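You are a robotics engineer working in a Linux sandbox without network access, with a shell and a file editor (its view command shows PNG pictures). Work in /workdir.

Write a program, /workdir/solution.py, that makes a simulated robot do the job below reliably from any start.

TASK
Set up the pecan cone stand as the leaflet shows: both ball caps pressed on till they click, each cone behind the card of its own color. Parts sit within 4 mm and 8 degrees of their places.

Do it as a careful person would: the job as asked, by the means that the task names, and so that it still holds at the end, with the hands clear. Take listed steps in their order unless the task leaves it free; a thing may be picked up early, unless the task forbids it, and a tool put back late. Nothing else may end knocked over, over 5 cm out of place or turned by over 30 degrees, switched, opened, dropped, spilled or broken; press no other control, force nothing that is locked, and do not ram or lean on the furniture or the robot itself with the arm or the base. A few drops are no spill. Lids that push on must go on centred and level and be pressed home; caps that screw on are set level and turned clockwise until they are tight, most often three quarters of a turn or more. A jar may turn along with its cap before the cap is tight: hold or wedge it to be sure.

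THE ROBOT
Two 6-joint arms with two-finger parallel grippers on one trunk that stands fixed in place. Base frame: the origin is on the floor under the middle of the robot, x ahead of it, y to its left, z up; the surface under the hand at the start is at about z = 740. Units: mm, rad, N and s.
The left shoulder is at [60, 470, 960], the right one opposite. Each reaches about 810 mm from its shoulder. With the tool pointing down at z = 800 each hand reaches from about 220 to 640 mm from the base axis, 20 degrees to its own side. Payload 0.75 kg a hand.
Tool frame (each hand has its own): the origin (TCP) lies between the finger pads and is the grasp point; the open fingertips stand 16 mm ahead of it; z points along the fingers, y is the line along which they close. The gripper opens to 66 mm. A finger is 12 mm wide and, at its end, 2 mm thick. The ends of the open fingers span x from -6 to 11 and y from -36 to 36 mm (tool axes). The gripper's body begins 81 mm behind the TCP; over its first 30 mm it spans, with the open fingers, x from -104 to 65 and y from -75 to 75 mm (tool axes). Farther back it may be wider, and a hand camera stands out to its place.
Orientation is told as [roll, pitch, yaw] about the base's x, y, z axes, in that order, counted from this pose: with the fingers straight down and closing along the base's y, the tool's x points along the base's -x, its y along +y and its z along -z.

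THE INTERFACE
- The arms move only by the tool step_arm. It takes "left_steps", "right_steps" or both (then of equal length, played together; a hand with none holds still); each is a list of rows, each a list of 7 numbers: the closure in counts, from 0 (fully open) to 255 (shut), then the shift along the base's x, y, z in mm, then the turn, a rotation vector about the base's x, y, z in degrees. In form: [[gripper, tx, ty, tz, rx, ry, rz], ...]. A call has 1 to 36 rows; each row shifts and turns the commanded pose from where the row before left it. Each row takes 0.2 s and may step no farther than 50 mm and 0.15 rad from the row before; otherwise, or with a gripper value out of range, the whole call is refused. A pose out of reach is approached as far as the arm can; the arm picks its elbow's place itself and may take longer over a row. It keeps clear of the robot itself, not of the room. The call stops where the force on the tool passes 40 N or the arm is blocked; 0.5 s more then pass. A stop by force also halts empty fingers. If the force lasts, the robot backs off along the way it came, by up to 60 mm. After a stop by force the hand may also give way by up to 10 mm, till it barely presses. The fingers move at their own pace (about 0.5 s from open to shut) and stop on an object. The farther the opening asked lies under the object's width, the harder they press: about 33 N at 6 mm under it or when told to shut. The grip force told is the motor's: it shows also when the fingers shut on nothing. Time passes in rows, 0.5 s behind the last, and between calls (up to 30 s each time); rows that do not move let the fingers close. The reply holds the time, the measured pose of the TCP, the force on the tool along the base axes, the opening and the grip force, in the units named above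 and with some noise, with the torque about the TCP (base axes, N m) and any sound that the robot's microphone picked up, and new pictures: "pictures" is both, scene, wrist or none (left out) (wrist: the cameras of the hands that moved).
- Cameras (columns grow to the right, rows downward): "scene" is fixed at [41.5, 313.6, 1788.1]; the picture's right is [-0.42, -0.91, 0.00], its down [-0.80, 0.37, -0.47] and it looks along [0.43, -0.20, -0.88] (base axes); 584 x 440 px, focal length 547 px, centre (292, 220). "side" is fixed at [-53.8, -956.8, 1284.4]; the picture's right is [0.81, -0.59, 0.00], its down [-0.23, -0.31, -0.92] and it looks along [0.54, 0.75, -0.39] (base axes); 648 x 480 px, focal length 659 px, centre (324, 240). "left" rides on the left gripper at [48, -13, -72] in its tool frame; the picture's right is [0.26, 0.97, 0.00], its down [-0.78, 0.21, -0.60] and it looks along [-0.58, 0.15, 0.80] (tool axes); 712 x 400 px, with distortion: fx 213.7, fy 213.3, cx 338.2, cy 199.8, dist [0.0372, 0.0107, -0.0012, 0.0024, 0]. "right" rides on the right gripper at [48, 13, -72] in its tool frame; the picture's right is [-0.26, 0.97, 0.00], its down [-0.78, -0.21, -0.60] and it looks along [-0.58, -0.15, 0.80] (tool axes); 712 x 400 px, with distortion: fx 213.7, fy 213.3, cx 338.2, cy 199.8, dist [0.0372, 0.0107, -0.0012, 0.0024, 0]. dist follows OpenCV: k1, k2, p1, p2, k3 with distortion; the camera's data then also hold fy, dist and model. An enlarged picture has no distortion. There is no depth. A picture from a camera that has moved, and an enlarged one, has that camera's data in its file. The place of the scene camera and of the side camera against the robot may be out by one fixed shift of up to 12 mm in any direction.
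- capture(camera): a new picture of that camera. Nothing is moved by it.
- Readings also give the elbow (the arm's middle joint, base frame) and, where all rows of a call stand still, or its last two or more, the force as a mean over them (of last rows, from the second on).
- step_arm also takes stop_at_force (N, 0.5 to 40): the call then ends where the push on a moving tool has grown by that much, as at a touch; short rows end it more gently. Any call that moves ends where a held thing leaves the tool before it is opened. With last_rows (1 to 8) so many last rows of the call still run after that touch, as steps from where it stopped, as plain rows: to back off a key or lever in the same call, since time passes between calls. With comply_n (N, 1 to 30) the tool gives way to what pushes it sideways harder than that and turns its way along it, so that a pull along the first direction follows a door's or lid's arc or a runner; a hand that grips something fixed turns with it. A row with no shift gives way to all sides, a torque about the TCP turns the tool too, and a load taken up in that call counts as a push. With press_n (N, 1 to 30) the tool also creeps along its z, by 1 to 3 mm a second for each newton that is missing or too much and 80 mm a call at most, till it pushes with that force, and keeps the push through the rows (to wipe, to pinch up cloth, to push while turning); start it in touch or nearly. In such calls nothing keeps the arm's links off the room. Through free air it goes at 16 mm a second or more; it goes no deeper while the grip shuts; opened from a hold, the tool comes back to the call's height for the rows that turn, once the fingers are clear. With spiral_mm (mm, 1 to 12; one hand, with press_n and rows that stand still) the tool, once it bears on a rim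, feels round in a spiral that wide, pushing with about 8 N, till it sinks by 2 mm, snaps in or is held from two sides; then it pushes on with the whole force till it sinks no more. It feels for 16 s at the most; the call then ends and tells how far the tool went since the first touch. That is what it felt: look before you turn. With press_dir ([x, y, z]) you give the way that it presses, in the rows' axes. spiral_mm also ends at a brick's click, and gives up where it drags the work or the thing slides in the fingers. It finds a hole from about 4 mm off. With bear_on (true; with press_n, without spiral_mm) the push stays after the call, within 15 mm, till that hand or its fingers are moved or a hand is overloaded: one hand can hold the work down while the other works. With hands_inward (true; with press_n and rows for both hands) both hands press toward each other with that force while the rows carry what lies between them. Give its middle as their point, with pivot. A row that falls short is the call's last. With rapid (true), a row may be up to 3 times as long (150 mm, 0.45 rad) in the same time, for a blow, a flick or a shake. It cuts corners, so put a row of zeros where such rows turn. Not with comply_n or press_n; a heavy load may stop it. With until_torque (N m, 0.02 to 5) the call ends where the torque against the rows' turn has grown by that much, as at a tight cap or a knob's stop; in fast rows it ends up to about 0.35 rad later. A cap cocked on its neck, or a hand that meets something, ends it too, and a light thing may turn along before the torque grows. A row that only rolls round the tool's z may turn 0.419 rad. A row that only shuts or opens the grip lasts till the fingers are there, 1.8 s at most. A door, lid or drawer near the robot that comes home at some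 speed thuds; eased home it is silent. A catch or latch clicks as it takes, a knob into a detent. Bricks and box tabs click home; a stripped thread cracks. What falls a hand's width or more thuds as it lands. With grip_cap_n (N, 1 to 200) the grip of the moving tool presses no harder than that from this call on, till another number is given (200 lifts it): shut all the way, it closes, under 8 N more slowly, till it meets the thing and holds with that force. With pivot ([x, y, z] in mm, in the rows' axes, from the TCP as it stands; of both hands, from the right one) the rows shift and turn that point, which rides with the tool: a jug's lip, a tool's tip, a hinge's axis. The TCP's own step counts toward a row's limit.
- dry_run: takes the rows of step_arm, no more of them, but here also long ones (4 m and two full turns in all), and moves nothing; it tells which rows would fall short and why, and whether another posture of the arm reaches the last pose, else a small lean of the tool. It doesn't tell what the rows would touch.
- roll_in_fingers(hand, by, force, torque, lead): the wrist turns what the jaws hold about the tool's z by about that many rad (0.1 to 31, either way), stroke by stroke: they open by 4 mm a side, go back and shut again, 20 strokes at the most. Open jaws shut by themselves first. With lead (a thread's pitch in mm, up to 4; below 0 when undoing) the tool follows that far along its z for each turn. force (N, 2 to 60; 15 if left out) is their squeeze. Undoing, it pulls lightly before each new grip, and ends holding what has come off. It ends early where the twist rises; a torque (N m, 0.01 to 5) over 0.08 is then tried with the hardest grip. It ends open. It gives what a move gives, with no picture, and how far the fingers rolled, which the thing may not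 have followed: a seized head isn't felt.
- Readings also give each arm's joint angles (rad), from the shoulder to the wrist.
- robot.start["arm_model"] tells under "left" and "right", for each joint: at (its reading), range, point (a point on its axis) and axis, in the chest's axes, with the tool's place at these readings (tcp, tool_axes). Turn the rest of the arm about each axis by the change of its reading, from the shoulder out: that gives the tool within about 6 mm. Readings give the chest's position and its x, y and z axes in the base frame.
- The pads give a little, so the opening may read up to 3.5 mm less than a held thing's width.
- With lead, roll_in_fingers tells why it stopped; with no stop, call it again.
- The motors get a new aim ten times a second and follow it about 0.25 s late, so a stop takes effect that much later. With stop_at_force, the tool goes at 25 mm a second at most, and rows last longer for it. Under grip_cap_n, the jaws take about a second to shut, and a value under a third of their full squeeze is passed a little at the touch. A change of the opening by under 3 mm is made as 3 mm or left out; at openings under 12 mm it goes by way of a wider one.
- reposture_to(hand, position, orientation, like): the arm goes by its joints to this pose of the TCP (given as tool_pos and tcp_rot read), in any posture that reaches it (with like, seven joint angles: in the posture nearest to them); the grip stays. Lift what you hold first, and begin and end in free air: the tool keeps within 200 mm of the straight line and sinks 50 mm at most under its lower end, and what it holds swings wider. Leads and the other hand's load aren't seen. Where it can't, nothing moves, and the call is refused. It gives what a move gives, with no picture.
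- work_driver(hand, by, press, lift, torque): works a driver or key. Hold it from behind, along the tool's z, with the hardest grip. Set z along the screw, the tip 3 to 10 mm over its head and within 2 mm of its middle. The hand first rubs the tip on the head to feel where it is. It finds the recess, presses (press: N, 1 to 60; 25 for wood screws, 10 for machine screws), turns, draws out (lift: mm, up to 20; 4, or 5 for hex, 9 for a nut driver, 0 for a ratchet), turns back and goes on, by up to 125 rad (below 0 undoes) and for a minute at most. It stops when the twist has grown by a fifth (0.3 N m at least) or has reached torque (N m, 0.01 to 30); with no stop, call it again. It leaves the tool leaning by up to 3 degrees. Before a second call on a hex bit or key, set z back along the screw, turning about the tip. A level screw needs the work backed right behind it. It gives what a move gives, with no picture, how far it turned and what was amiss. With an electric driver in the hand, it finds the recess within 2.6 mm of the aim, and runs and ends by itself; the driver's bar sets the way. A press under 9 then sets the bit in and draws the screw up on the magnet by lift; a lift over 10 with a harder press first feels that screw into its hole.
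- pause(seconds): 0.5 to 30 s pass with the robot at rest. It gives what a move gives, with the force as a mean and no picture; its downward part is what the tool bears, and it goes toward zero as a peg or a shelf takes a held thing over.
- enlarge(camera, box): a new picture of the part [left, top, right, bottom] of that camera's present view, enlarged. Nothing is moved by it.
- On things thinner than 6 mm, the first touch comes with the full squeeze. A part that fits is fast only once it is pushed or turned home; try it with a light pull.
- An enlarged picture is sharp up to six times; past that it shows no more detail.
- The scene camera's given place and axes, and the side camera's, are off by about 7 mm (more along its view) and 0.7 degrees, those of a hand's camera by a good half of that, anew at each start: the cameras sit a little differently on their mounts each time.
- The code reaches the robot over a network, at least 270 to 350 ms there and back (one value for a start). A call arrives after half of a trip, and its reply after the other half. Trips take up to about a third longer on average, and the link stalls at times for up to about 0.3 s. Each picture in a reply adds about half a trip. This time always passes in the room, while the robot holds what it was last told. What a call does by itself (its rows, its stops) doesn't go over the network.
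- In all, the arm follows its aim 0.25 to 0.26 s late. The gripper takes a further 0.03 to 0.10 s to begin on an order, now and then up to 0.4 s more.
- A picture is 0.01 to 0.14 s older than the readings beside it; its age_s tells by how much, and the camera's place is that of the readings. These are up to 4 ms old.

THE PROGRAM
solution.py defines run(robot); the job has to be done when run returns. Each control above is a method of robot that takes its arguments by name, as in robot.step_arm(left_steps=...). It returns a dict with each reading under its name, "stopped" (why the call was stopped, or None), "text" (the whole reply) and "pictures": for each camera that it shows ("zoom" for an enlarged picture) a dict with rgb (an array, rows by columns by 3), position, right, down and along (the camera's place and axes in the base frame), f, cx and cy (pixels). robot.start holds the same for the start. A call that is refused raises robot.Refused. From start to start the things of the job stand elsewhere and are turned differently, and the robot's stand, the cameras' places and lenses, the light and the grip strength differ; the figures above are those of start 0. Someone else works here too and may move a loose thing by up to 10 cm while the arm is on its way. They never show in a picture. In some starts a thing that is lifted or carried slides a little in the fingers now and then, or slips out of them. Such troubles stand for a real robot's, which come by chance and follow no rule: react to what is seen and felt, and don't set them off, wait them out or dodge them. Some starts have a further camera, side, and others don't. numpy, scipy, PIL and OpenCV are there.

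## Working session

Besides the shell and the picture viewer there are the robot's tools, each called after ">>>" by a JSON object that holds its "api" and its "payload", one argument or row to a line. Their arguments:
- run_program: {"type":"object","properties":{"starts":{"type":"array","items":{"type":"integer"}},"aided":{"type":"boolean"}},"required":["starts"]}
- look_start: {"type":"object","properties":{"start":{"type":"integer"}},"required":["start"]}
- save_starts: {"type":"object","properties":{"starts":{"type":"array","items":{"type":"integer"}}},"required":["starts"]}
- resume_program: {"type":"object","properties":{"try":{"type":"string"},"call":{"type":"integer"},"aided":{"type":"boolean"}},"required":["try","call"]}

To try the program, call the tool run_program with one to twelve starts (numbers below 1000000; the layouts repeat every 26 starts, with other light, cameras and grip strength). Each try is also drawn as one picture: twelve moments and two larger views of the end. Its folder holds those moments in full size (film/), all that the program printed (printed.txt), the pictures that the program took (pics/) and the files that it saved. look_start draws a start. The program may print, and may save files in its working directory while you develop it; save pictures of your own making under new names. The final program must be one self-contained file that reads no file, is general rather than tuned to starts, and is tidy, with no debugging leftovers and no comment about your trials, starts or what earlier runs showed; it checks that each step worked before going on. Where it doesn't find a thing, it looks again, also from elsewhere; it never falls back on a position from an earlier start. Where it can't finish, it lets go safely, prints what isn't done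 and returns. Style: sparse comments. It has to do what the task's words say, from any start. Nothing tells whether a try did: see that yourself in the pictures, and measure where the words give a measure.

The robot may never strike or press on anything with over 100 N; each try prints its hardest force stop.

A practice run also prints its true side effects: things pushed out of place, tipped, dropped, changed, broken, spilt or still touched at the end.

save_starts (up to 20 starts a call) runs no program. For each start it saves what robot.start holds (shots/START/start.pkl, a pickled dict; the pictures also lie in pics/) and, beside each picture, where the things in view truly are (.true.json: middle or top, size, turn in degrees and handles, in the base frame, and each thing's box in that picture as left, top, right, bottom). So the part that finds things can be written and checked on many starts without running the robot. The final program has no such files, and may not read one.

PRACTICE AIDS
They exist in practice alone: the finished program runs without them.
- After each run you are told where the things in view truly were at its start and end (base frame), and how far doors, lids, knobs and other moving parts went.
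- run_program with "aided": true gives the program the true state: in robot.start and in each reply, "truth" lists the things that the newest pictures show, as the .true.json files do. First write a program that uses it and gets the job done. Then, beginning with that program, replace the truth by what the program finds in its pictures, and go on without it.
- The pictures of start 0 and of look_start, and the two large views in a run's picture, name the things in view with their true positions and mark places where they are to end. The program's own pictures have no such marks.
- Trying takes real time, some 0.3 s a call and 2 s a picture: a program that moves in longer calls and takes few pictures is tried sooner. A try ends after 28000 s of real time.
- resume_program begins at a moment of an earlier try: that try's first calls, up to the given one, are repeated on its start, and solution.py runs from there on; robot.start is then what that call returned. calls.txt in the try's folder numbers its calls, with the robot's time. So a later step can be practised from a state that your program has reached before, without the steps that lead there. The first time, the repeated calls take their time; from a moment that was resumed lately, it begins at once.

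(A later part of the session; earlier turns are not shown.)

```bash
cd /workdir; cat src/f_sight.py src/g_motion.py
```

```text
# ---------------------------------------------------------------- what is where

KIT = (("base", None, 1), ("shelf", None, 2), ("sign", "dark", 1), ("cone", "red", 2), ("cone", "green", 2),
       ("cone", "blue", 2), ("cap", "red", 2), ("leaflet", "white", 1))
WORK_MIDDLE, WORK_HALF = np.array([520.0, 0.0, TABLE]), np.array([330.0, 520.0])


def round_about(centre, half, height=0.0):
    """The corners of a box that stands on centre."""
    half = half * np.ones(2)
    return np.array(slices(((-half[0], half[0]), (-half[1], half[1]), (0, height)))) + centre


class Calibration:
    """The errors of an arm, as a freedom of the views of its camera."""

    def __init__(self, arm):
        self.arm, self.z, self.readings = arm, arm.errors / ERRORS, {}

    def set(self, z):
        for view, q in self.readings.items():
            view.T = squared_up(self.arm.camera_at(q, z * ERRORS) @ inv(self.arm.camera_at(q, self.z * ERRORS)) @ view.T)
        self.z, self.arm.errors = z, z * ERRORS
        self.arm.update()

    def slopes(self, q):
        T = self.arm.camera_at(q, self.z * ERRORS)
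        moved = (self.arm.camera_at(q, (self.z + d) * ERRORS) for d in np.eye(len(ERRORS)) * 1e-3)
        return np.array([untwist(M @ inv(T), T[:3, 3]) for M in moved]).T * 1e3

    def motion(self, trace):
        if trace.view not in self.readings:
            return np.zeros((len(trace), len(ERRORS)))
        return -trace.motion(trace.view.eye) @ self.slopes(self.readings[trace.view])


class Snapshot:
    """The state of a fit, and how good it is."""

    def __init__(self, movable, freedoms, merit=-np.inf, sure=()):
        self.poses, self.zs = {m: squared_up(m.T) for m in movable}, {f: f.z for f in freedoms}
        self.merit, self.sure = merit, sure

    def restore(self):
        for m, T in self.poses.items():
            m.T = T
        for freedom, z in self.zs.items():
            freedom.z = z


class Scene:
    """The things on the table and the cameras that keep track of them."""

    def __init__(self, robot):
        self.robot, self.things, self.edge = robot, [], None
        # each thing that has yet to be found, with those that sit on it
        self.lost = [stocked_rack()] + [[Thing(kind, paint)] for kind, paint, count in KIT for _ in range(count)]
        self.arms = {name: Arm(robot, name) for name in SIDES}
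        self.lenses = {name: View(picture) for name, picture in robot.start["pictures"].items()}
        self.fixed = {name: lens.T for name, lens in self.lenses.items() if name not in SIDES}

    def all(self, kind, paint=None):
        return [t for t in self.things if t.kind == kind and paint in (None, t.paint)]

    def family(self, thing):
        return [thing] + [member for t in self.things if t.on is thing for member in self.family(t)]

    def screens(self):
        return [part for arm in self.arms.values() for part in arm.bodies]

    def lens(self, camera):
        arm, like = self.arms.get(camera), self.lenses[camera]
        T = arm.camera_on(arm.T, arm.errors) if arm else self.fixed[camera]
        return Lens(T, like.f, like.c, like.w, like.h, self.screens())

    def snap(self, camera, P):
        """A picture of the camera, enlarged to hold the points P."""
        lens = self.lens(camera)
        size = np.array([lens.w, lens.h])
        uv = np.clip(lens.project(np.asarray(P))[0], 0, size)
        half = size / 2 * np.clip((np.ptp(uv, axis=0) / size).max(), 1 / 6, 1)
        middle = np.clip((uv.min(0) + uv.max(0)) / 2, half, size - half)
        box = np.r_[middle - half, middle + half].round().astype(int).tolist()
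        view = View(self.robot.enlarge(camera=camera, box=box)["pictures"]["zoom"], camera)
        if camera in self.arms:
            self.arms[camera].stand_at(view.T @ inv(self.arms[camera].mount))
        view.T, view.screens = self.lens(camera).T, [copy(part) for part in self.screens()]
        return view

    def lose(self, thing, fallen=True):
        group = self.family(thing)
        self.things, thing.on = [t for t in self.things if t not in group], None
        thing.fallen = fallen and thing.kind not in ("base", "rack")
        self.lost.append(group)

    def gather(self, views, centre=WORK_MIDDLE, half=WORK_HALF):
        """Adds those of the lost things that show in the views; for a fallen one, the first has to be a hand's."""
        for group in [group for group in self.lost if views[0].camera in self.arms or not group[0].fallen]:
            sure, T = detect(views, group, centre, half, self.things)
            if sure > 0.68:
                self.lost.remove(group)
                self.things += group
                self.find_at(group, T, views[0])

    def find_at(self, group, T, view):
        """Notes where a thing has turned up, how it lies and on what."""
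        put(group, T)
        thing, rests = group[0], [rest for rest, _ in RESTS[group[0].kind]]
        thing.on, thing.rest = None, int(np.argmin([tilt_of(T @ inv(rest)) for rest in rests]))
        if thing.rest and thing.kind in BLANKS and upside_down(view, thing):
            thing.T = thing.T @ twist(np.r_[0, 0, 0, np.pi * Y], thing.shape.middle)
        floors = [t for t in self.things if t.kind in FLOORS and t.middle[2] < thing.middle[2] - 4 and gap(thing, t, 3) < 3]
        lie = thing.T @ inv(rests[thing.rest])
        if floors and thing.fallen:
            thing.on = max(floors, key=lambda t: t.middle[2])
        elif tilt_of(lie) < rad(4) and abs(lie[2, 3] - TABLE) < 3.5:
            put(group, at(*lie[:2, 3], TABLE, yaw_of(lie)) @ rests[thing.rest])
            thing.fallen = False

    def review(self, views, sought=None):
        """Looks anew for the things that the views should show and hardly do; gives those that have moved or gone."""
        changed = []
        near_by = [t for t in self.things if not sought or norm(t.middle - sought.middle) < 120 + t.shape.radius]
        for thing in sorted(near_by, key=lambda t: t.on is not None):
            if thing not in self.things or thing.kind == "leaflet" or isinstance(thing.on, Arm):
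                continue
            group, before = self.family(thing), copy(thing)
            others = [t for t in self.things if t not in group]
            sure = quality([Trace(view, group, others, most=150) for view in views], thing)
            shown = share_shown(views, group, others)
            if sure > (0.93 if thing is sought else 0.6) or shown < 0.3 or thing.fallen and sure > 0.5:
                continue
            near, T = rate(views, group, before.T, others)
            far, S = detect(views, group, before.middle, (140, 140), others)
            if far > max(near + (0.04 if thing is sought or not sought else 0.2), 0.68):
                T = S
            elif near < max(sure + 0.1, 0.68) or thing.on is not None:
                T = before.T
            put(group, before.T)
            if norm(apply(T, thing.shape.middle) - before.middle) > 4:
                self.find_at(group, T, views[0])
                changed.append(thing)
            elif max(sure, near) < 0.3 and (thing is sought or thing.on is None and shown > 0.6):
                self.lose(thing)
                changed.append(thing)
        return changed

    def find_edge(self, views):
        """Where the table ends on the robot's side."""
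        xs = np.arange(360.0, 150, -3)
        P = np.array([[(x, y, TABLE) for y in range(-400, 500, 20)] for x in xs])
        drops = []
        for view in views:
            v, u, shown = view.pixels(P)
            light = np.where(shown & ~view.covered(self.things)[v, u], tone(view.smooth[v, u])[..., 0], np.nan)
            drops.append(light[:-4] - light[4:])
        drops = np.hstack(drops)
        steep = ((drops > 0.15).sum(1) > 0.6 * np.isfinite(drops).sum(1) + 3)
        nearest = min(apply(t.T, t.shape.wires)[:, 0].min() for t in self.things)
        self.edge = min(xs[4:][steep].max() + 3, nearest) if steep.any() else nearest

    def freedom(self, thing, scale):
        if thing.on is None or thing.fallen:
            L = spread((0.6, 0.6, 0.3), 0.35) if thing.fallen else sliding(0.6, 0.35)
            return Freedom(self.family(thing), L * scale, thing.middle)
        home = thing.on.T @ thing.seat
        pivot = apply(home, thing.pivot)
        L = np.kron(np.eye(2), home[:3, :3]) @ thing.play * scale
        return Freedom(self.family(thing), L, pivot, untwist(thing.T @ inv(home), pivot))

    def look(self, cameras, P, focus):
        """Fits all that shows round the points P to new pictures.

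        focus tells for some things how many times their usual play they may be off; gives how sure each of them is."""
        return self.fit([self.snap(camera, P) for camera in cameras], focus)

    def fit(self, views, focus):
        groups = [[t for t in self.family(thing) if t is thing or t not in focus] for thing in focus]
        groups.append([t for t in self.things if not any(t in group for group in groups)])
        traced = lambda: [[Trace(v, group, self.things, most=300) for v in views if group] for group in groups]
        arms = {}
        for name, arm in self.arms.items():
            riding = [m for v in views if v.camera == name for m in (v, *v.screens)] + [arm.held] * bool(arm.held)
            if riding:
                arms[arm] = Freedom(riding, spread(1.6, 0.4), arm.T[:3, 3] - arm.bias[:3], arm.bias)
        own = {thing: self.freedom(thing, focus.get(thing, 1)) for thing in self.things}
        freedoms = [*arms.values(), *own.values(), *map(Swell, views)]
        freedoms += [Freedom([v], spread(0.6, 0.05), next(iter([*focus, *self.things])).middle) for v in views if v.camera in self.fixed]
        movable = views + self.things + [part for view in views for part in view.screens]
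        best = first = Snapshot(movable, freedoms)
        for afresh, arms_by, things_too in ((True, 0, False), (True, 1, True), (False, len(groups), False), (False, 0, True)):
            (first if afresh else best).restore()
            traces = traced()
            for freedom in arms.values():
                search([t for some in traces[::-1][:arms_by] for t in some if len(t) > 15], freedom)
            for thing, some in zip(focus, traces * things_too):
                search(some, own[thing], scale=3 if isinstance(thing.on, Arm) and not afresh and best.sure[0] < 0.6 else 1)
            for reaches in ((5, 4, 3), (2, 2)):
                traces = traced()
                refine(sum(traces, []), freedoms, reaches)
            sure = [quality(some, thing) for thing, some in zip(focus, traces)]
            stray = sum(f.z @ f.z for f in arms.values())
            merit = np.mean(sure or 0) + 0.3 * support(traces[-1]) - 0.002 * stray - 0.01 * (best is not first)
            if merit > best.merit:
                best = Snapshot(movable, freedoms, merit, sure)
            if min(best.sure, default=0) > 0.8:
                break
        best.restore()
        sure, biases = best.sure, {arm: f.L @ f.z for arm, f in arms.items()}
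        for arm, bias in biases.items():
            arm.bias = bias
            if arm.held:
                arm.grip = squared_up(inv(arm.place(arm.bodies, arm.q, arm.width)) @ arm.held.T)
            arm.update()
        for card in self.all("card") * bool(min(sure, default=0) > 0.6):
            for view in views * (card.paint is None):
                card.tones.append(tone(view.smooth[within(Trace(view, [card], self.things), card)]))
        return sure

    def name_cards(self):
        """Tells the cards apart by the hues in which they have shown."""
        hues = {card: np.median(np.vstack([np.zeros(3), *card.tones]), 0) for card in self.all("card") if not card.paint}
        for paint, tint in (("red", Y), ("blue", Z), ("green", -Y - Z))[:len(hues)]:
            card = max(hues, key=lambda card: hues[card] @ tint)
            card.paint = paint
            del hues[card]


# ---------------------------------------------------------------- getting about

CALIBRATION_VIEWS = (((420, -300, 960), 0, 0, 0), ((430, -250, 960), 90, 0, 0), ((430, -250, 960), -70, 0, 0),
                     ((450, -120, 960), -30, 30, 50), ((330, -120, 950), 50, 0, 0), ((400, -80, 950), 50, 35, 50),
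                     ((300, -100, 950), 140, 20, 50), ((330, -330, 980), 20, 35, 30), ((400, -200, 960), 30, 30, 80),
                     ((380, -150, 980), -20, 15, 0), ((450, -200, 990), 110, 25, 20), ((350, -220, 970), 60, 40, 30))


def pointing(position, yaw=0.0, lean=0.0, toward=0.0):
    """A tool pose: fingers down, turned by yaw, then leaning toward a heading; in degrees."""
    return pose(rot(rz(rad(toward)) @ -Y * rad(lean)) @ rz(rad(yaw)) @ DOWN, position)


def grown_way(start, goal, clear):
    """A way through the joints' space, found by growing a tree of clear moves from either end; or None."""
    rng = np.random.default_rng(0)
    trees = [[start]], [[goal]]
    nearest = lambda tree, q: min(tree, key=lambda way: norm((way[-1] - q) * SWEEP))
    for k in range(1200):
        toward = start + (goal - start) * rng.random(6) + rng.normal(size=6) * 0.45 - [0, 0.4, 0, 0, 0, 0]
        toward = np.clip(toward, LOW + 0.05, HIGH - 0.05)
        way = nearest(trees[k % 2], toward)
        q = way[-1] + (toward - way[-1]) * min(1, rng.uniform(30, 150) / norm((toward - way[-1]) * SWEEP))
        if clear(way[-1], q):
            trees[k % 2].append(way + [q])
            rest = nearest(trees[1 - k % 2], q)
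            if clear(q, rest[-1]):
                way = (way + [q] + rest[::-1])[::-1 if k % 2 else 1]
                short = way[:1]
                while len(way) > 1:
                    way = way[next(i for i in range(len(way) - 1, 0, -1) if i == 1 or clear(way[0], way[i])):]
                    short.append(way[0])
                return short
    return None


class Cell(Scene):
    """The scene, with ways through it for the arms."""

    def __init__(self, robot):
        super().__init__(robot)
        self.table = body(0.0, 0.0, slices(((0, 1200), (-1200, 900), (600, TABLE))), pitch=5000)
        # the robot's own platform, and what lies to both sides of the work
        self.bounds = [body(margin, 0.0, slices(limits), pitch=5000) for margin, limits in (
            (5.0, ((-300, 172), (-700, 700), (600, 835))), (-20.0, ((-300, 1200), (590, 900), (600, 2000))),
            (5.0, ((200, 1200), (-1200, -590), (600, 860))))]
        self.parks = {}

    def other(self, arm):
        return next(a for a in self.arms.values() if a is not arm)

    def room(self, arm, q, width, others, limit, load=None):
        """The least room, beyond their margins, between others and the arm at q with a load (shape and grip)."""
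        T = arm.place(arm.ghosts, q, width)
        moving = arm.ghosts + ([Thing("load", T=T @ load[1], shape=load[0])] if load else [])
        apart = norm(np.array([m.middle for m in moving])[:, None] - [o.middle for o in others], axis=2)
        apart -= np.add.outer([m.shape.radius for m in moving], [o.shape.radius for o in others])
        for i, k in zip(*np.nonzero(apart < limit + 30)):
            margin = moving[i].margin + others[k].margin
            limit = min(limit, gap(moving[i], others[k], limit + margin) - margin)
        return limit

    def obstacles(self, *without):
        return [t for t in self.things if t not in without] + self.bounds + [self.table]

    def above(self, arm, q, height, inward=0):
        """The readings with the tool raised from where it is at q, and drawn in toward the shoulder."""
        T = arm.place(arm.ghosts, q, arm.width)
        T[2, 3] = max(T[2, 3], height)
        toward = unit((shoulder(arm.side) - T[:3, 3]) * [1, 1, 0])
        ways = (arm.solve(pose(p=toward * d) @ T) for d in range(inward, inward + 200, 20))
        return next((way for way in ways if way is not None), q)

    def route(self, arm, goal, apart):
        """Joint readings to pass through on a clear way to goal, or None; there the arms are so far apart."""
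        load = arm.held and (arm.held.shape, arm.grip)
        others = self.obstacles(arm.held) + self.other(arm).bodies
        room = lambda q, limit: self.room(arm, q, arm.width, others, limit, load)
        if self.room(arm, goal, arm.width, self.other(arm).bodies, apart, load) < apart:
            return None
        ends = [(q, room(q, 25)) for q in (arm.q, goal)]

        @cache
        def clear(a, b):
            a, b = np.array(a), np.array(b)
            length, gone = norm((b - a) * SWEEP), 0
            while gone < length:
                q = a + (b - a) * gone / length
                need = min(20, *(min(r - 2, 10) + 0.08 * norm((q - end) * SWEEP) for end, r in ends))
                spare = room(q, need + 40) - need
                if spare < 0:
                    return False
                gone += spare + max(need, 5) * 0.7
            return True

        options = [[arm.q, goal]]
        for height in (830, 880, 930, 990, 1050, 1110):
            a, b = (self.above(arm, q, height) for q in (arm.q, goal))
            for inward in (0, 100, 200):
                via = [self.above(arm, q, height, inward) for q in (arm.q, goal)]
                options += [[arm.q, via[0], goal], [arm.q, via[1], goal], [arm.q, *via, goal], [arm.q, a, *via, b, goal]]
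        for option in sorted(options, key=lambda o: norm(np.diff(o, axis=0) * SWEEP, axis=1).sum()):
            if all(clear(tuple(a), tuple(b)) for a, b in zip(option, option[1:])):
                return option
        return grown_way(arm.q, goal, lambda a, b: clear(tuple(a), tuple(b))) if apart < 10 else None

    def travel(self, arm, T, giving_way=True):
        """Takes the tool to T by a clear way; the other arm makes room if it has to."""
        if not arm.aim_known:
            arm.reset_aim()
        far = norm(T[:3, 3] - arm.T[:3, 3]) > 80
        if far:
            arm.bias = np.zeros(6)
            arm.update()
        goal = arm.solve(T)
        if goal is None:
            raise Trouble(f"out of the {arm.name} arm's reach")
        route = self.route(arm, goal, 30 if giving_way else 2)
        if route is None and giving_way:
            self.park(self.other(arm))
            route = self.route(arm, goal, 2)
        if route is None:
            raise Trouble(f"no clear way for the {arm.name} arm")
        arm.sweep(route)
        if far:
            arm.reset_aim()

    def park(self, arm):
        self.travel(arm, self.parks[arm.name], giving_way=False)

    def parking_places(self, arm):
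        """Poses out of the way, those first that hide least of the table from the fixed cameras."""
        P = WORK_MIDDLE + np.c_[np.mgrid[-280:281:40, -480:481:40].reshape(2, -1).T, np.zeros(15 * 25)]
        places = []
        for heading in (-70, -40, -10, 20, 50) if arm.side > 0 else (-5, -25, -45):
            T = pointing(shoulder(arm.side) + rz(rad(heading)) @ [270, 0, 110], heading)
            arm.place(arm.ghosts, arm.solve(T), OPEN)
            hidden = sum((~in_sight(eye[:3, 3], P, arm.ghosts)).mean() * (1 if name == "scene" else 0.3)
                         for name, eye in self.fixed.items())
            places.append((hidden + 0.0002 * arm.side * heading, T))
        return [T for _, T in sorted(places, key=lambda place: place[0])]

    def overview(self, camera):
        views = [self.snap(camera, round_about(np.array([500, y, TABLE]), (260, 200))) for y in (300, 20, -270)]
        for view in views:
            view.doubt = (12.0, 0.5)
        return views

    def survey(self):
        """Finds the kit, and calibrates the cameras and the arms on it."""
        places = {name: self.parking_places(arm) for name, arm in self.arms.items()}
        views = []
        for turn in (1, 0):
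            self.parks = {name: some[0 if turn else -1] for name, some in places.items()}
            for name, arm in self.arms.items():
                self.travel(arm, self.parks[name])
            views += self.overview("scene")
            self.gather(views[-3:])
            if len(self.lost) < 4:
                break
        if len(self.lost) > 9:
            raise Trouble("the kit isn't to be seen")
        self.parks = {name: some[0] for name, some in places.items()}
        views = self.calibrate(views)
        self.find_edge(views)
        for thing in [t for t in self.things if t.on is None]:
            traces = [Trace(view, self.family(thing), self.things) for view in views]
            if max(quality([trace], thing) * (len(trace) > 10) for trace in traces) < 0.6 or support(traces) < 0.4:
                self.lose(thing, fallen=False)
        self.gather(views)
        self.look_about([view for view in views if view.camera in self.fixed])
        return True

    def look_about(self, views):
        """Searches the table for lost parts with the hands' cameras, first where such a part last was."""
        wanted = lambda: [group[0] for group in self.lost if group[0].kind != "leaflet"]
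        spots = [np.array([x, y, TABLE]) for x in (340, 520, 700) for y in (-390, -130, 130, 390)]
        spots += [np.r_[thing.middle[:2], TABLE] for thing in wanted() if thing.fallen]
        while wanted() and spots:
            spot = spots.pop(np.argmin([norm(spot - wanted()[0].middle) for spot in spots]))
            arm = self.arms["left" if spot[1] > 0 else "right"]
            ahead = unit((spot - shoulder(arm.side)) * [1, 1, 0])
            heading = deg(np.arctan2(ahead[1], ahead[0]))
            lean = np.clip((norm(spot - shoulder(arm.side)) - 420) / 10, 0, 30)
            with suppress(Trouble):
                self.travel(arm, pointing(spot - (40 + 5 * lean) * ahead + 240 * Z, heading, lean, heading))
                close = self.snap(arm.name, round_about(spot, 150))
                self.fit([close], {})
                self.gather([close, *(view for view in views if view.inside(view.project(spot)[0]))], spot, (160, 190))

    def calibrate(self, views):
        fits = {name: Calibration(arm) for name, arm in self.arms.items()}
        freedoms = [*fits.values(), Freedom(self.things, sliding(15, 0.8), WORK_MIDDLE)]
        freedoms += [self.freedom(thing, 5) for thing in self.things if thing.on is None]
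        marks = [t for t in self.things if t.kind != "leaflet"]
        freedoms.append(Freedom(views, spread(9, 0.7), views[0].eye))
        traces = [Trace(view, marks) for view in views]
        doubt = refine(traces, freedoms, (5, 4, 3))
        for k, (name, arm) in enumerate(self.arms.items()):
            fit, own = fits[name], slice(k * len(ERRORS), (k + 1) * len(ERRORS))
            for (x, y, z), yaw, lean, toward in CALIBRATION_VIEWS:
                if len(fit.readings) == 8:
                    break
                try:
                    self.travel(arm, pointing((x, y if arm.side > 0 else 80 - y, z), arm.side * yaw, lean, arm.side * toward))
                except Trouble:
                    continue
                view = self.snap(name, apply(self.lens(name).T, [(-100, -93, 100), (110, 30, 100)]))
                J, expected = fit.slopes(arm.q), view.T
                S = J @ doubt[own, own] @ J.T + spread(2.5, 0.5) ** 2 + spread((12, 12, 0), 0) ** 2 * (not fit.readings)
                free = Freedom([view] + view.screens, 1.3 * np.linalg.cholesky(S), view.eye)
                search([Trace(view, marks)], free, 1500)
                trace = Trace(view, marks)
                refine([trace], [free], (5, 4, 3, 2))
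                if support([trace]) > 0.55:
                    eye = expected[:3, 3]
                    freedoms.append(Freedom([view], spread(0.4, 0.08), eye, untwist(view.T @ inv(expected), eye)))
                    fit.readings[view] = arm.q
                    traces.append(trace)
                    doubt = refine(traces, freedoms, (3, 2))
            self.park(arm)
            if len(fit.readings) < 5:
                raise Trouble(f"the {name} arm couldn't be calibrated")
        for camera in self.fixed.keys() - {"scene"}:
            some = [Trace(view, marks) for view in self.overview(camera)]
            free = Freedom([trace.view for trace in some], spread(10, 0.7), self.fixed[camera][:3, 3])
            search(some, free, 1500)
            refine(some, [free], (5, 4, 3, 2))
            if support(some) > 0.6:
                freedoms.append(free)
                traces += some
        views = [trace.view for trace in traces]
        refine([Trace(view, marks) for view in views], freedoms, (3, 2, 2))
        self.fixed = {view.camera: view.T for view in views if view.camera in self.fixed}
        return views
```

```bash
cd /workdir; cat src/h_plan.py src/c_parts.py
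```

```text
# ---------------------------------------------------------------- holds

def pinch(point, closing, approach):
    R = np.column_stack([np.cross(closing, approach), closing, approach])
    return pose(R, point - R @ TIP)


class Grips:
    """The ways to hold a kind of thing, as tool poses in its frame; turns leave the thing looking the same."""

    def __init__(self, kind, closing, width, opening, rise, points, leans, turns=1, past=0.0, force=200, ups=(Z,)):
        self.closing, self.width, self.opening, self.rise, self.force = closing, width, opening, rise, force
        self.turns = np.array([at(yaw=2 * np.pi * k / turns) for k in range(turns)])
        hand, thing = arm_bodies(1)[2], Thing(kind)
        half = thing.shape.box_half @ abs(ups[0])
        # to get hold of something very thin, the fingertips have to go on down till they touch what it lies on
        self.sink = 3.3 * (half < 2)
        poses, costs = [], []
        for (point, cost), up, lean, sense in product(points, ups, rad(leans), (1, -1)):
            approach = rot(closing * lean) @ -up
            lift = 5 * abs(np.sin(lean)) * ((point - thing.shape.middle) @ up + half < 4)
            hand.T = pinch(point + past * approach + lift * up, sense * closing, approach)
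            if gap(hand, thing, 10) > 6:
                poses.append(hand.T)
                costs.append(cost + 0.6 * lean ** 2)
        self.poses, self.costs = np.array(poses), np.array(costs)


def both_ways(most, step):
    return np.arange(-most, most + 1, step)


LIFTS = {
    "board": Grips("board", X, 10, 22, 50, [((0, 5, 66), 0), ((0, 25, 88), 0.3), ((0, -20, 66), 0.3)], both_ways(50, 10)),
    "shelf": Grips("shelf", Y, 54, 66, 30, [((0, 0, 2.5), 0)], both_ways(40, 10), turns=2),
    "cap": Grips("cap", Y, 23.6, 36, 35, [((0, 0, 10.9), 0)], range(0, 51, 10), turns=24, past=4),
    "cone": Grips("cone", Y, 41, 58, 40, [((0, 0, 95), 0)], range(20, 111, 10), turns=24, past=5, force=12),
    "post": Grips("post", Y, 18, 32, 40, [((0, 0, 60), 0)], range(0, 91, 10), turns=24, past=5),
    "sign": Grips("sign", Y, 16, 34, 35, [((x, 0, 26), abs(x) / 40) for x in (-50, -25, 0, 25, 50)], both_ways(60, 15)),
    "card": Grips("card", Y, 2, 14, 25, [((0, 0, 35), 0)], both_ways(30, 10))}
LIFTS["sign"].turns = LIFTS["shelf"].turns
# what has toppled is taken by its edges, and passed to the other hand
EDGES = {
    "board": Grips("board", Y, 58, 66, 35, [((0, 35, 95), 0)], both_ways(45, 15), ups=(X, -X)),
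    "sign": Grips("sign", Z, 44, 60, 35, [((x, 0, 22), abs(x) / 60) for x in (-50, 0, 50)], both_ways(45, 15), past=3, ups=(Y,)),
    "card": Grips("card", X, 56, 66, 25, [((0, 1.5, 16), 0)], both_ways(20, 10), force=8, ups=(Y,))}
SLIDES = {
    "base": Grips("base", X, 10.4, 17.5, 35, [((u, v, 9), abs(v) / 200) for u in (-122.8, 122.8) for v in (-36, 0, 62)],
                  both_ways(45, 15)),
    "sign": Grips("sign", Y, 16, 40, 35, [((x, 0, 24), abs(x) / 200) for x in (-112, -70, 70, 112)], both_ways(60, 15))}


def toppled(thing):
    return thing.rest > 0 and thing.kind in EDGES


def lifts(thing):
    return (EDGES if toppled(thing) else LIFTS)[thing.kind]


def strain(arm, T):
    """How near to their limits tool poses bring the joints; infinite beyond them."""
    q = inverse(arm.side, T) - arm.errors[:6]
    spare = np.minimum(q - LOW, HIGH - q)
    return np.where(spare.min(-1) > 0.04, 6 * (np.maximum(0.4 - spare, 0) ** 2).sum(-1), np.inf)


class Stances:
    """What it costs an arm to hold a thing at each of many poses, by grip and turn; room is checked on demand."""

    def __init__(self, cell, arm, thing, poses, grips, rise, extra=0.0, slant=0.3):
        self.cell, self.arm, self.thing, self.poses, self.grips, self.rise = cell, arm, thing, np.array(poses), grips, rise
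        self.holds = grips.turns[None] @ grips.poses[:, None]
        tools = self.poses[0] @ self.holds
        fit = (abs(tools[..., 2, 1]) <= slant) & (tools[..., 2, 2] < 0.2)
        crooked = 0.5 * (tools[fit][:, 2, 1] / slant) ** 2
        tools = self.poses[:, None] @ self.holds[fit]
        self.cost = np.full((len(poses),) + fit.shape, np.inf)
        self.cost[:, fit] = (strain(arm, tools) + strain(arm, raised(tools, rise + 8))) / 2 + crooked
        self.cost += np.reshape(extra, (-1, 1, 1)) + grips.costs[:, None] / 2
        self.best, self.checked = self.cost.min(2), set()

    def hold(self, p, g):
        return self.holds[g, self.cost[p, g].argmin()]

    def confirm(self, p, g):
        """Whether the best turn for this pose and grip is known to have room; else its cost is put right."""
        key = p, g, self.cost[p, g].argmin()
        if key in self.checked:
            return True
        self.checked.add(key)
        self.cost[key] += self.cell.crowding(self.arm, self.thing, self.poses[p] @ self.holds[key[1:]], self.grips, self.rise)
        self.best[p, g] = self.cost[p, g].min()
        return False


def resting(x, y, yaw, level=TABLE):
    """Many poses on a level."""
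    T = np.zeros(np.shape(x) + (4, 4)) + at(z=level)
    T[..., 0, 0], T[..., 0, 1], T[..., 0, 3] = np.cos(yaw), -np.sin(yaw), x
    T[..., 1, 0], T[..., 1, 1], T[..., 1, 3] = np.sin(yaw), np.cos(yaw), y
    return T


def footprint(thing, poses):
    """For many poses of a thing, points that cover what it takes up of the table."""
    P = np.vstack(thing.shape.corners)
    outline = P[ConvexHull(apply(poses[0], P)[:, :2]).vertices]
    rim = np.vstack([np.linspace(a, b, int(norm(b - a) / 14) + 1, endpoint=False)
                     for a, b in zip(outline, np.roll(outline, 1, 0))])
    P = np.vstack([rim[::k] * share + outline.mean(0) * (1 - share) for k, share in ((1, 1), (2, 0.7), (3, 0.4), (9, 0.1))])
    return P @ poses[:, :2, :3].transpose(0, 2, 1) + poses[:, None, :2, 3]


def floor_room(prints, things):
    """The least distance on the table between each footprint and the things."""
    free = np.ones((600, 400), np.uint8)
    cells = lambda P: np.round((P + [0, 900]) / 3).astype(np.int32)
    for thing in things:
        for corners in thing.shape.corners:
            cv2.fillConvexPoly(free, cv2.convexHull(cells(apply(thing.T, corners)[:, :2])), 0)
    cell = np.clip(cells(prints), 0, [399, 599])
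    return 3 * np.minimum(cv2.distanceTransform(free, cv2.DIST_L2, 5), 99)[cell[..., 1], cell[..., 0]].min(-1)


# ---------------------------------------------------------------- plans

class Planner(Cell):
    """Works out which arm takes a thing how, and where it goes next."""

    def __init__(self, robot):
        super().__init__(robot)
        # tool poses at which something went wrong in the present step
        self.setbacks = []

    def crowding(self, arm, thing, tool, grips, rise):
        """What the lack of room for the open hand costs at a tool pose and above it, and what a setback there does."""
        others, room = self.obstacles(thing)[:-1], 12.0
        least = -2.5 * (thing is arm.held)
        for height in (0, rise / 2, rise):
            q = arm.solve(raised(tool, height))
            if q is None:
                return np.inf
            room = self.room(arm, q, grips.opening, others, room)
            if room < least or any(gap(part, self.table, 20) < part.margin for part in arm.ghosts[2:4]):
                return np.inf
        again = sum(norm(untwist(tool @ inv(T), T[:3, 3]) * [1, 1, 0.2, 100, 100, 100]) < 14 for T in self.setbacks)
        return (1 - room / 12) ** 2 + 0.8 * again

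    def stances(self, thing, poses, rise=0.0, extra=0.0, grips=None):
        grips = grips or LIFTS[thing.kind]
        return [Stances(self, arm, thing, poses, grips, max(rise, grips.rise), extra) for arm in self.arms.values()]

    def direct(self, starts, ends):
        """The cheapest carry by one arm: cost, arm, hold, and the pose of the thing at its end."""
        for _ in range(3000):
            costs = np.array([a.best[0] + b.best for a, b in zip(starts, ends)])
            k, p, g = np.unravel_index(costs.argmin(), costs.shape)
            if costs[k, p, g] == np.inf:
                break
            if starts[k].confirm(0, g) and ends[k].confirm(p, g):
                return costs[k, p, g], starts[k].arm, starts[k].hold(0, g), ends[k].poses[p]
        return np.inf, None, None, None

    def by_table(self, starts, stops, ends):
        """The cheapest carry to a stop from which another carry leads to the end; given like a direct one."""
        for _ in range(3000):
            first, second = (np.hstack([a.best[0] + b.best for a, b in zip(some, stops)]) for some in (starts, ends))
            costs = first.min(1) + second.min(1)
            p = costs.argmin()
            if costs[p] == np.inf:
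                break
            (k, g), (j, h) = (divmod(leg[p].argmin(), leg.shape[1] // 2) for leg in (first, second))
            if starts[k].confirm(0, g) and ends[j].confirm(0, h) and stops[k].confirm(p, g) and stops[j].confirm(p, h):
                return costs[p], starts[k].arm, starts[k].hold(0, g), stops[k].poses[p]
        return np.inf, None, None, None

    def by_hand(self, thing, starts, ends):
        """The cheapest way from hand to hand: cost, giver, its hold, the pose of the thing, and the holds of both."""
        x, y, z, yaw = np.mgrid[290:400:50, -140:61:100, 1010:1071:60, 0:360:30].reshape(4, -1)
        poses = resting(x, y, rad(yaw)) @ pose(between(UPRIGHT, RESTS[thing.kind][thing.rest][0], 0.5 * toppled(thing))[:3, :3])
        poses[:, 2, 3] = z
        given, taken = copy(starts[0].grips), copy(ends[0].grips)
        given.turns = taken.turns = given.turns[:1]
        aloft = lambda some, grips: some.best[0] + Stances(self, some.arm, thing, poses, grips, 10,
                                                           slant=0.8 if toppled(thing) else 0.3).best
        costs = np.array([aloft(starts[k], given)[:, :, None] + aloft(ends[1 - k], taken)[:, None] for k in (0, 1)])
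        tips = [grips.poses[:, :3, :3] @ TIP + grips.poses[:, :3, 3] for grips in (given, taken)]
        costs[..., norm(tips[0][:, None] - tips[1], axis=2) < 40 * (not toppled(thing))] = np.inf
        for _ in range(1500):
            k, p, g, h = np.unravel_index(costs.argmin(), costs.shape)
            if costs[k, p, g, h] == np.inf:
                break
            for some, index, part in ((starts[k], g, costs[k, :, g]), (ends[1 - k], h, costs[k, :, :, h])):
                before = some.best[0, index]
                if not some.confirm(0, index):
                    part += some.best[0, index] - before
                    break
            else:
                giver, taker, holds = starts[k].arm, ends[1 - k].arm, (given.poses[g], taken.poses[h])
                q, other = giver.solve(poses[p] @ holds[0]), taker.solve(poses[p] @ holds[1])
                if q is not None and other is not None:
                    hands = self.hand_at(giver, q, given.width), self.hand_at(taker, other, taken.opening)
                    others = self.obstacles(thing)
                    if min(gap(a, b, 15) for a, b in product(*hands)) < 15:
                        costs[:, :, g, h] = np.inf
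                    elif min(self.room(taker, other, taken.opening, giver.ghosts + others, 5),
                             self.room(giver, q, given.opening, others, 5, (thing.shape, inv(holds[0])))) >= 5:
                        return costs[k, p, g, h], giver, starts[k].hold(0, g), poses[p], holds
                costs[k, p, g, h] = np.inf
        return np.inf, None, None, None, None

    def hand_at(self, arm, q, width):
        arm.place(arm.ghosts, q, width)
        return arm.ghosts[:3]

    def stops(self, thing, keep_clear=()):
        poses, extra = self.free_spots(thing, keep_clear)
        return self.stances(thing, poses, extra=extra)

    def free_spots(self, thing, keep_clear=()):
        """Poses in which a thing can be laid down on the table, or a shelf on the other one, and what each costs."""
        rest, period = RESTS[thing.kind][0]
        x, y, yaw = np.mgrid[int(self.edge):660:18, -440:441:22, 0:period:15].reshape(3, -1)
        poses = resting(x, y, rad(yaw)) @ rest
        prints = footprint(thing, poses)
        room = floor_room(prints, self.obstacles(*self.family(thing))[:-1] + list(keep_clear))
        extra = np.where(room > 14, (np.maximum(45 - room, 0) / 30) ** 2, np.inf)
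        extra += np.where(prints[..., 0].min(1) > self.edge + 6, 0, np.inf)
        extra += norm(poses[:, :2, 3] - thing.T[:2, 3], axis=1) / 1500
        for other in self.all("shelf") * (thing.kind == "shelf"):
            if other is not thing and self.family(other) == [other] and other.on is None:
                # set off to one side, so that the fingers can't catch both
                tops = np.array([other.T @ at(y=y, z=10) for y in (-11, 11)])
                clear = floor_room(footprint(thing, tops), keep_clear) > 10
                poses, extra = np.vstack([poses, tops]), np.r_[extra, np.where(clear, -1.0, np.inf)]
        pick = np.argsort(extra)[:min(np.isfinite(extra).sum(), 2500)]
        if not len(pick):
            raise Trouble(f"there is no room to lay the {thing} down")
        return poses[pick], extra[pick]

    def way_over_table(self, thing, worth, movable=()):
        """Poses through which a thing can be slid to where worth, a cost of poses, is least."""
        here = np.r_[thing.T[:2, 3], yaw_of(thing.T)]
        steps = np.mgrid[-24:5, -16:17, 0:36]
        nodes = steps.reshape(3, -1).T * [15, 15, rad(10)] + here
        poses = resting(*nodes.T)
        start = np.flatnonzero(~steps.any(0).ravel())[0]
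        prints = footprint(thing, poses)
        room = floor_room(prints, self.obstacles(thing, *movable)[:-1])
        toll = 1 + (np.maximum(28 - room, 0) / 8) ** 2
        for other in movable:
            toll += {"shelf": 0.3, "cap": 1.0}.get(other.kind, 4.0) * (floor_room(prints, [other]) < 14)
        free = np.flatnonzero((room >= min(9, room[start] - 1)) & (nodes[:, 0] >= min(self.edge + 60, here[0])))
        tools = poses[free, None] @ SLIDES[thing.kind].poses
        holdable = np.zeros((len(nodes), 2 * tools.shape[1]), bool)
        holdable[free] = np.hstack([np.isfinite(strain(arm, tools)) for arm in self.arms.values()])
        links = []
        for step in np.delete(np.mgrid[-1:2, -1:2, -1:2].reshape(3, -1).T, 13, 0):
            ahead = np.ravel_multi_index((np.array(np.unravel_index(free, steps.shape[1:])).T + step).T, steps.shape[1:],
                                         mode=("clip", "clip", "wrap"))
            ok = (holdable[free] & holdable[ahead]).any(1) & (ahead != free)
            links.append(np.c_[free, ahead, 0.02 * norm(step) * (toll[free] + toll[ahead]) / 2][ok])
        a, b, length = np.vstack(links).T
        graph = csr_array((length, (a.astype(np.int32), b.astype(np.int32))), shape=(len(nodes),) * 2)
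        costs, before = dijkstra(graph, indices=start, return_predecessors=True)
        reached = np.isfinite(costs)
        costs[reached] += worth(poses[reached]) + 0.15 * toll[reached]
        costs[start] -= 0.3
        way = [costs.argmin()]
        if costs[way[0]] == np.inf:
            return None
        while way[0] != start:
            way.insert(0, before[way[0]])
        return poses[way]


# ---------------------------------------------------------------- the kit

TABLE = 740.0
COLOURS = {"red": -68.0, "green": 0.0, "blue": 68.0}
END, FRONT, BACK = 112.0, -22.0, 50.0
CONE_RIM = 112.8
CONE_SLOPE = np.arctan2(24.0 - 1.3, CONE_RIM)


def base_shape():
    s = Shape()
    s.rim(0, 0, 16, 256, 172, 1, 7)
    s.box((-128, 128), (-86, 86), (0, 16))
    for u in (-END, END):
        s.rim(u, 14, 16, 11.2, 129.4, -1)
    for u in COLOURS.values():
        s.rim(u, -72, 16, 57.2, 3, -1)
    return s


def shelf_shape():
    s = Shape()
    s.rim(0, 0, 10, 250, 54, 1, 6)
    s.box((-125, 125), (-27, 27), (0, 10))
    for u, r in ((-END, 4.6), (-68, 16), (0, 16), (68, 16), (END, 4.6)):
        s.ring(np.array([u, 0, 10]), r, -1, Z, True)
    return s


def board_shape():
    s = Shape()
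    s.prism([(-64, 0), (64, 0), (64, 110), (6, 110), (6, 82), (-64, 82)], 10, np.array([Y, Z, X]).T)
    s.box((-5, 5), (-64, 64), (0, 82))
    s.box((-5, 5), (6, 64), (0, 110))
    s.peg(0, -36, 82, 104)
    s.peg(0, 36, 110, 132)
    return s


def post_shape():
    s = Shape()
    s.turned(0, 0, 0, 9, 70, 9)
    s.ring(np.array([0, 0, 70.7]), 8.7, 1)
    s.ring(np.array([0, 0, 0.3]), 8.7, 1, -Z)
    s.peg(0, 0, 71, 85)
    return s


def plate_shape(length, thick, height):
    s = Shape()
    x = length / 2
    s.prism([(-x, 0), (x, 0), (x, height), (-x, height)], thick, np.array([X, Z, -Y]).T)
    s.box((-x, x), (-thick / 2, thick / 2), (0, height))
    return s


def cone_shape():
    s = Shape()
    s.turned(0, 0, 0, 1.3, CONE_RIM, 24.0)
    s.ring(np.array([0, 0, CONE_RIM]), 24.0, 1)
    s.turned(0, 0, CONE_RIM, 22, 122, 9, drawn=False)
    return s


def cap_shape():
    s = Shape()
    s.balls.append((np.array([0, 0, 10.9]), 11.8))
    s.solid(np.array([0, 0, 10.9]) + 11.8 * unit(np.delete(np.mgrid[-1:2, -1:2, -1:2].reshape(3, -1).T, 13, 0)))
    return s


def rack_shape():
    s = Shape()
    s.rim(0, 0, 16, 230, 156, 1, 7)
    s.box((-115, 115), (-78, 78), (0, 16))
    return s


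def leaflet_shape():
    s = Shape()
    up, out = rx(rad(-32)) @ Z, rx(rad(-32)) @ -Y
    corners = [np.array([x, 0, 8]) + h * up for x, h in ((-210, 0), (210, 0), (210, 297), (-210, 297))]
    for a, b in zip(corners, np.roll(corners, -1, 0)):
        s.line(a, b, out, unit(np.cross(b - a, out)))
    s.solid(corners + [(x, 160, 0) for x in (-210, 210)])
    return s


SHAPES = {kind: shape.bound() for kind, shape in {
    "base": base_shape(), "shelf": shelf_shape(), "board": board_shape(), "post": post_shape(),
    "sign": plate_shape(250, 16, 44), "card": plate_shape(56, 2, 40), "cone": cone_shape(), "cap": cap_shape(),
    "rack": rack_shape(), "leaflet": leaflet_shape()}.items()}

# the ways in which things lie on the table, the usual one first, each with the turn (degrees) that changes nothing
UPRIGHT = np.eye(4)
RESTS = {"base": [(UPRIGHT, 360)], "rack": [(UPRIGHT, 360)], "leaflet": [(UPRIGHT, 360)], "shelf": [(UPRIGHT, 180)],
         "cap": [(UPRIGHT, 1)], "cone": [(pose(ry(np.pi / 2 - CONE_SLOPE), (-60, 0, 1.3)), 360)],
         "post": [(UPRIGHT, 1), (pose(ry(np.pi / 2), (-42, 0, 9)), 360)],
         "board": [(UPRIGHT, 360), *((pose(ry(s * np.pi / 2), (-66 * s, 0, 5)), 360) for s in (1, -1))],
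         "sign": [(UPRIGHT, 180), (pose(rx(np.pi / 2), (0, 22, 8)), 180)],
         "card": [(UPRIGHT, 180), (pose(rx(np.pi / 2), (0, 20, 1)), 180)]}
# a blank patch of the face (x and z), where there would be print if the thing were upside down
BLANKS = {"sign": np.s_[-11:-5:0.5, 15:29:0.5], "card": np.s_[-20:20:0.5, 10:17:0.5]}
# the flat parts that something may fall on
FLOORS = {"rack": 16, "base": 16, "shelf": 10}


class Thing:
    def __init__(self, kind, paint=None, T=UPRIGHT, shape=None):
        self.kind, self.paint, self.T = kind, paint, T
        self.shape = shape or SHAPES[kind]
        # what it sits on or in, its place there, and the spread of its pose about that place and a pivot
        self.on, self.seat, self.play, self.pivot = None, None, None, self.shape.middle
        self.blur, self.margin = 0.2, 0.0
        # its place in the rack, whether it has clicked onto a peg, and the tones in which it has shown
        self.home, self.fast, self.tones = None, False, []
        # which of its rests it is in, whether it lies loosely as it fell, and the poses that it may have fallen into
        self.rest, self.fallen, self.berths = 0, False, []

    def __str__(self):
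        return f"{self.paint} {self.kind}" if self.paint and self.kind in ("cone", "card") else self.kind

    def sit(self, on, seat, play, pivot=(0, 0, 0)):
        self.on, self.seat, self.play, self.pivot, self.fallen = on, seat, play, np.array(pivot, float), False

    @property
    def middle(self):
        return apply(self.T, self.shape.middle)


def stocked_rack():
    rack = Thing("rack")
    parts = [Thing("board", "white", at(x, 0, 6)) for x in (-92, -42)]
    parts += [Thing("post", "white", at(8, y, 6)) for y in (-42, 42)]
    parts += [Thing("card", None, at(72, y, 6)) for y in (-44, 4, 52)]
    for part in parts:
        part.sit(rack, part.T, sliding(0.5, 0.4))
        part.home = part.T[:3, 3]
    return [rack] + parts
```

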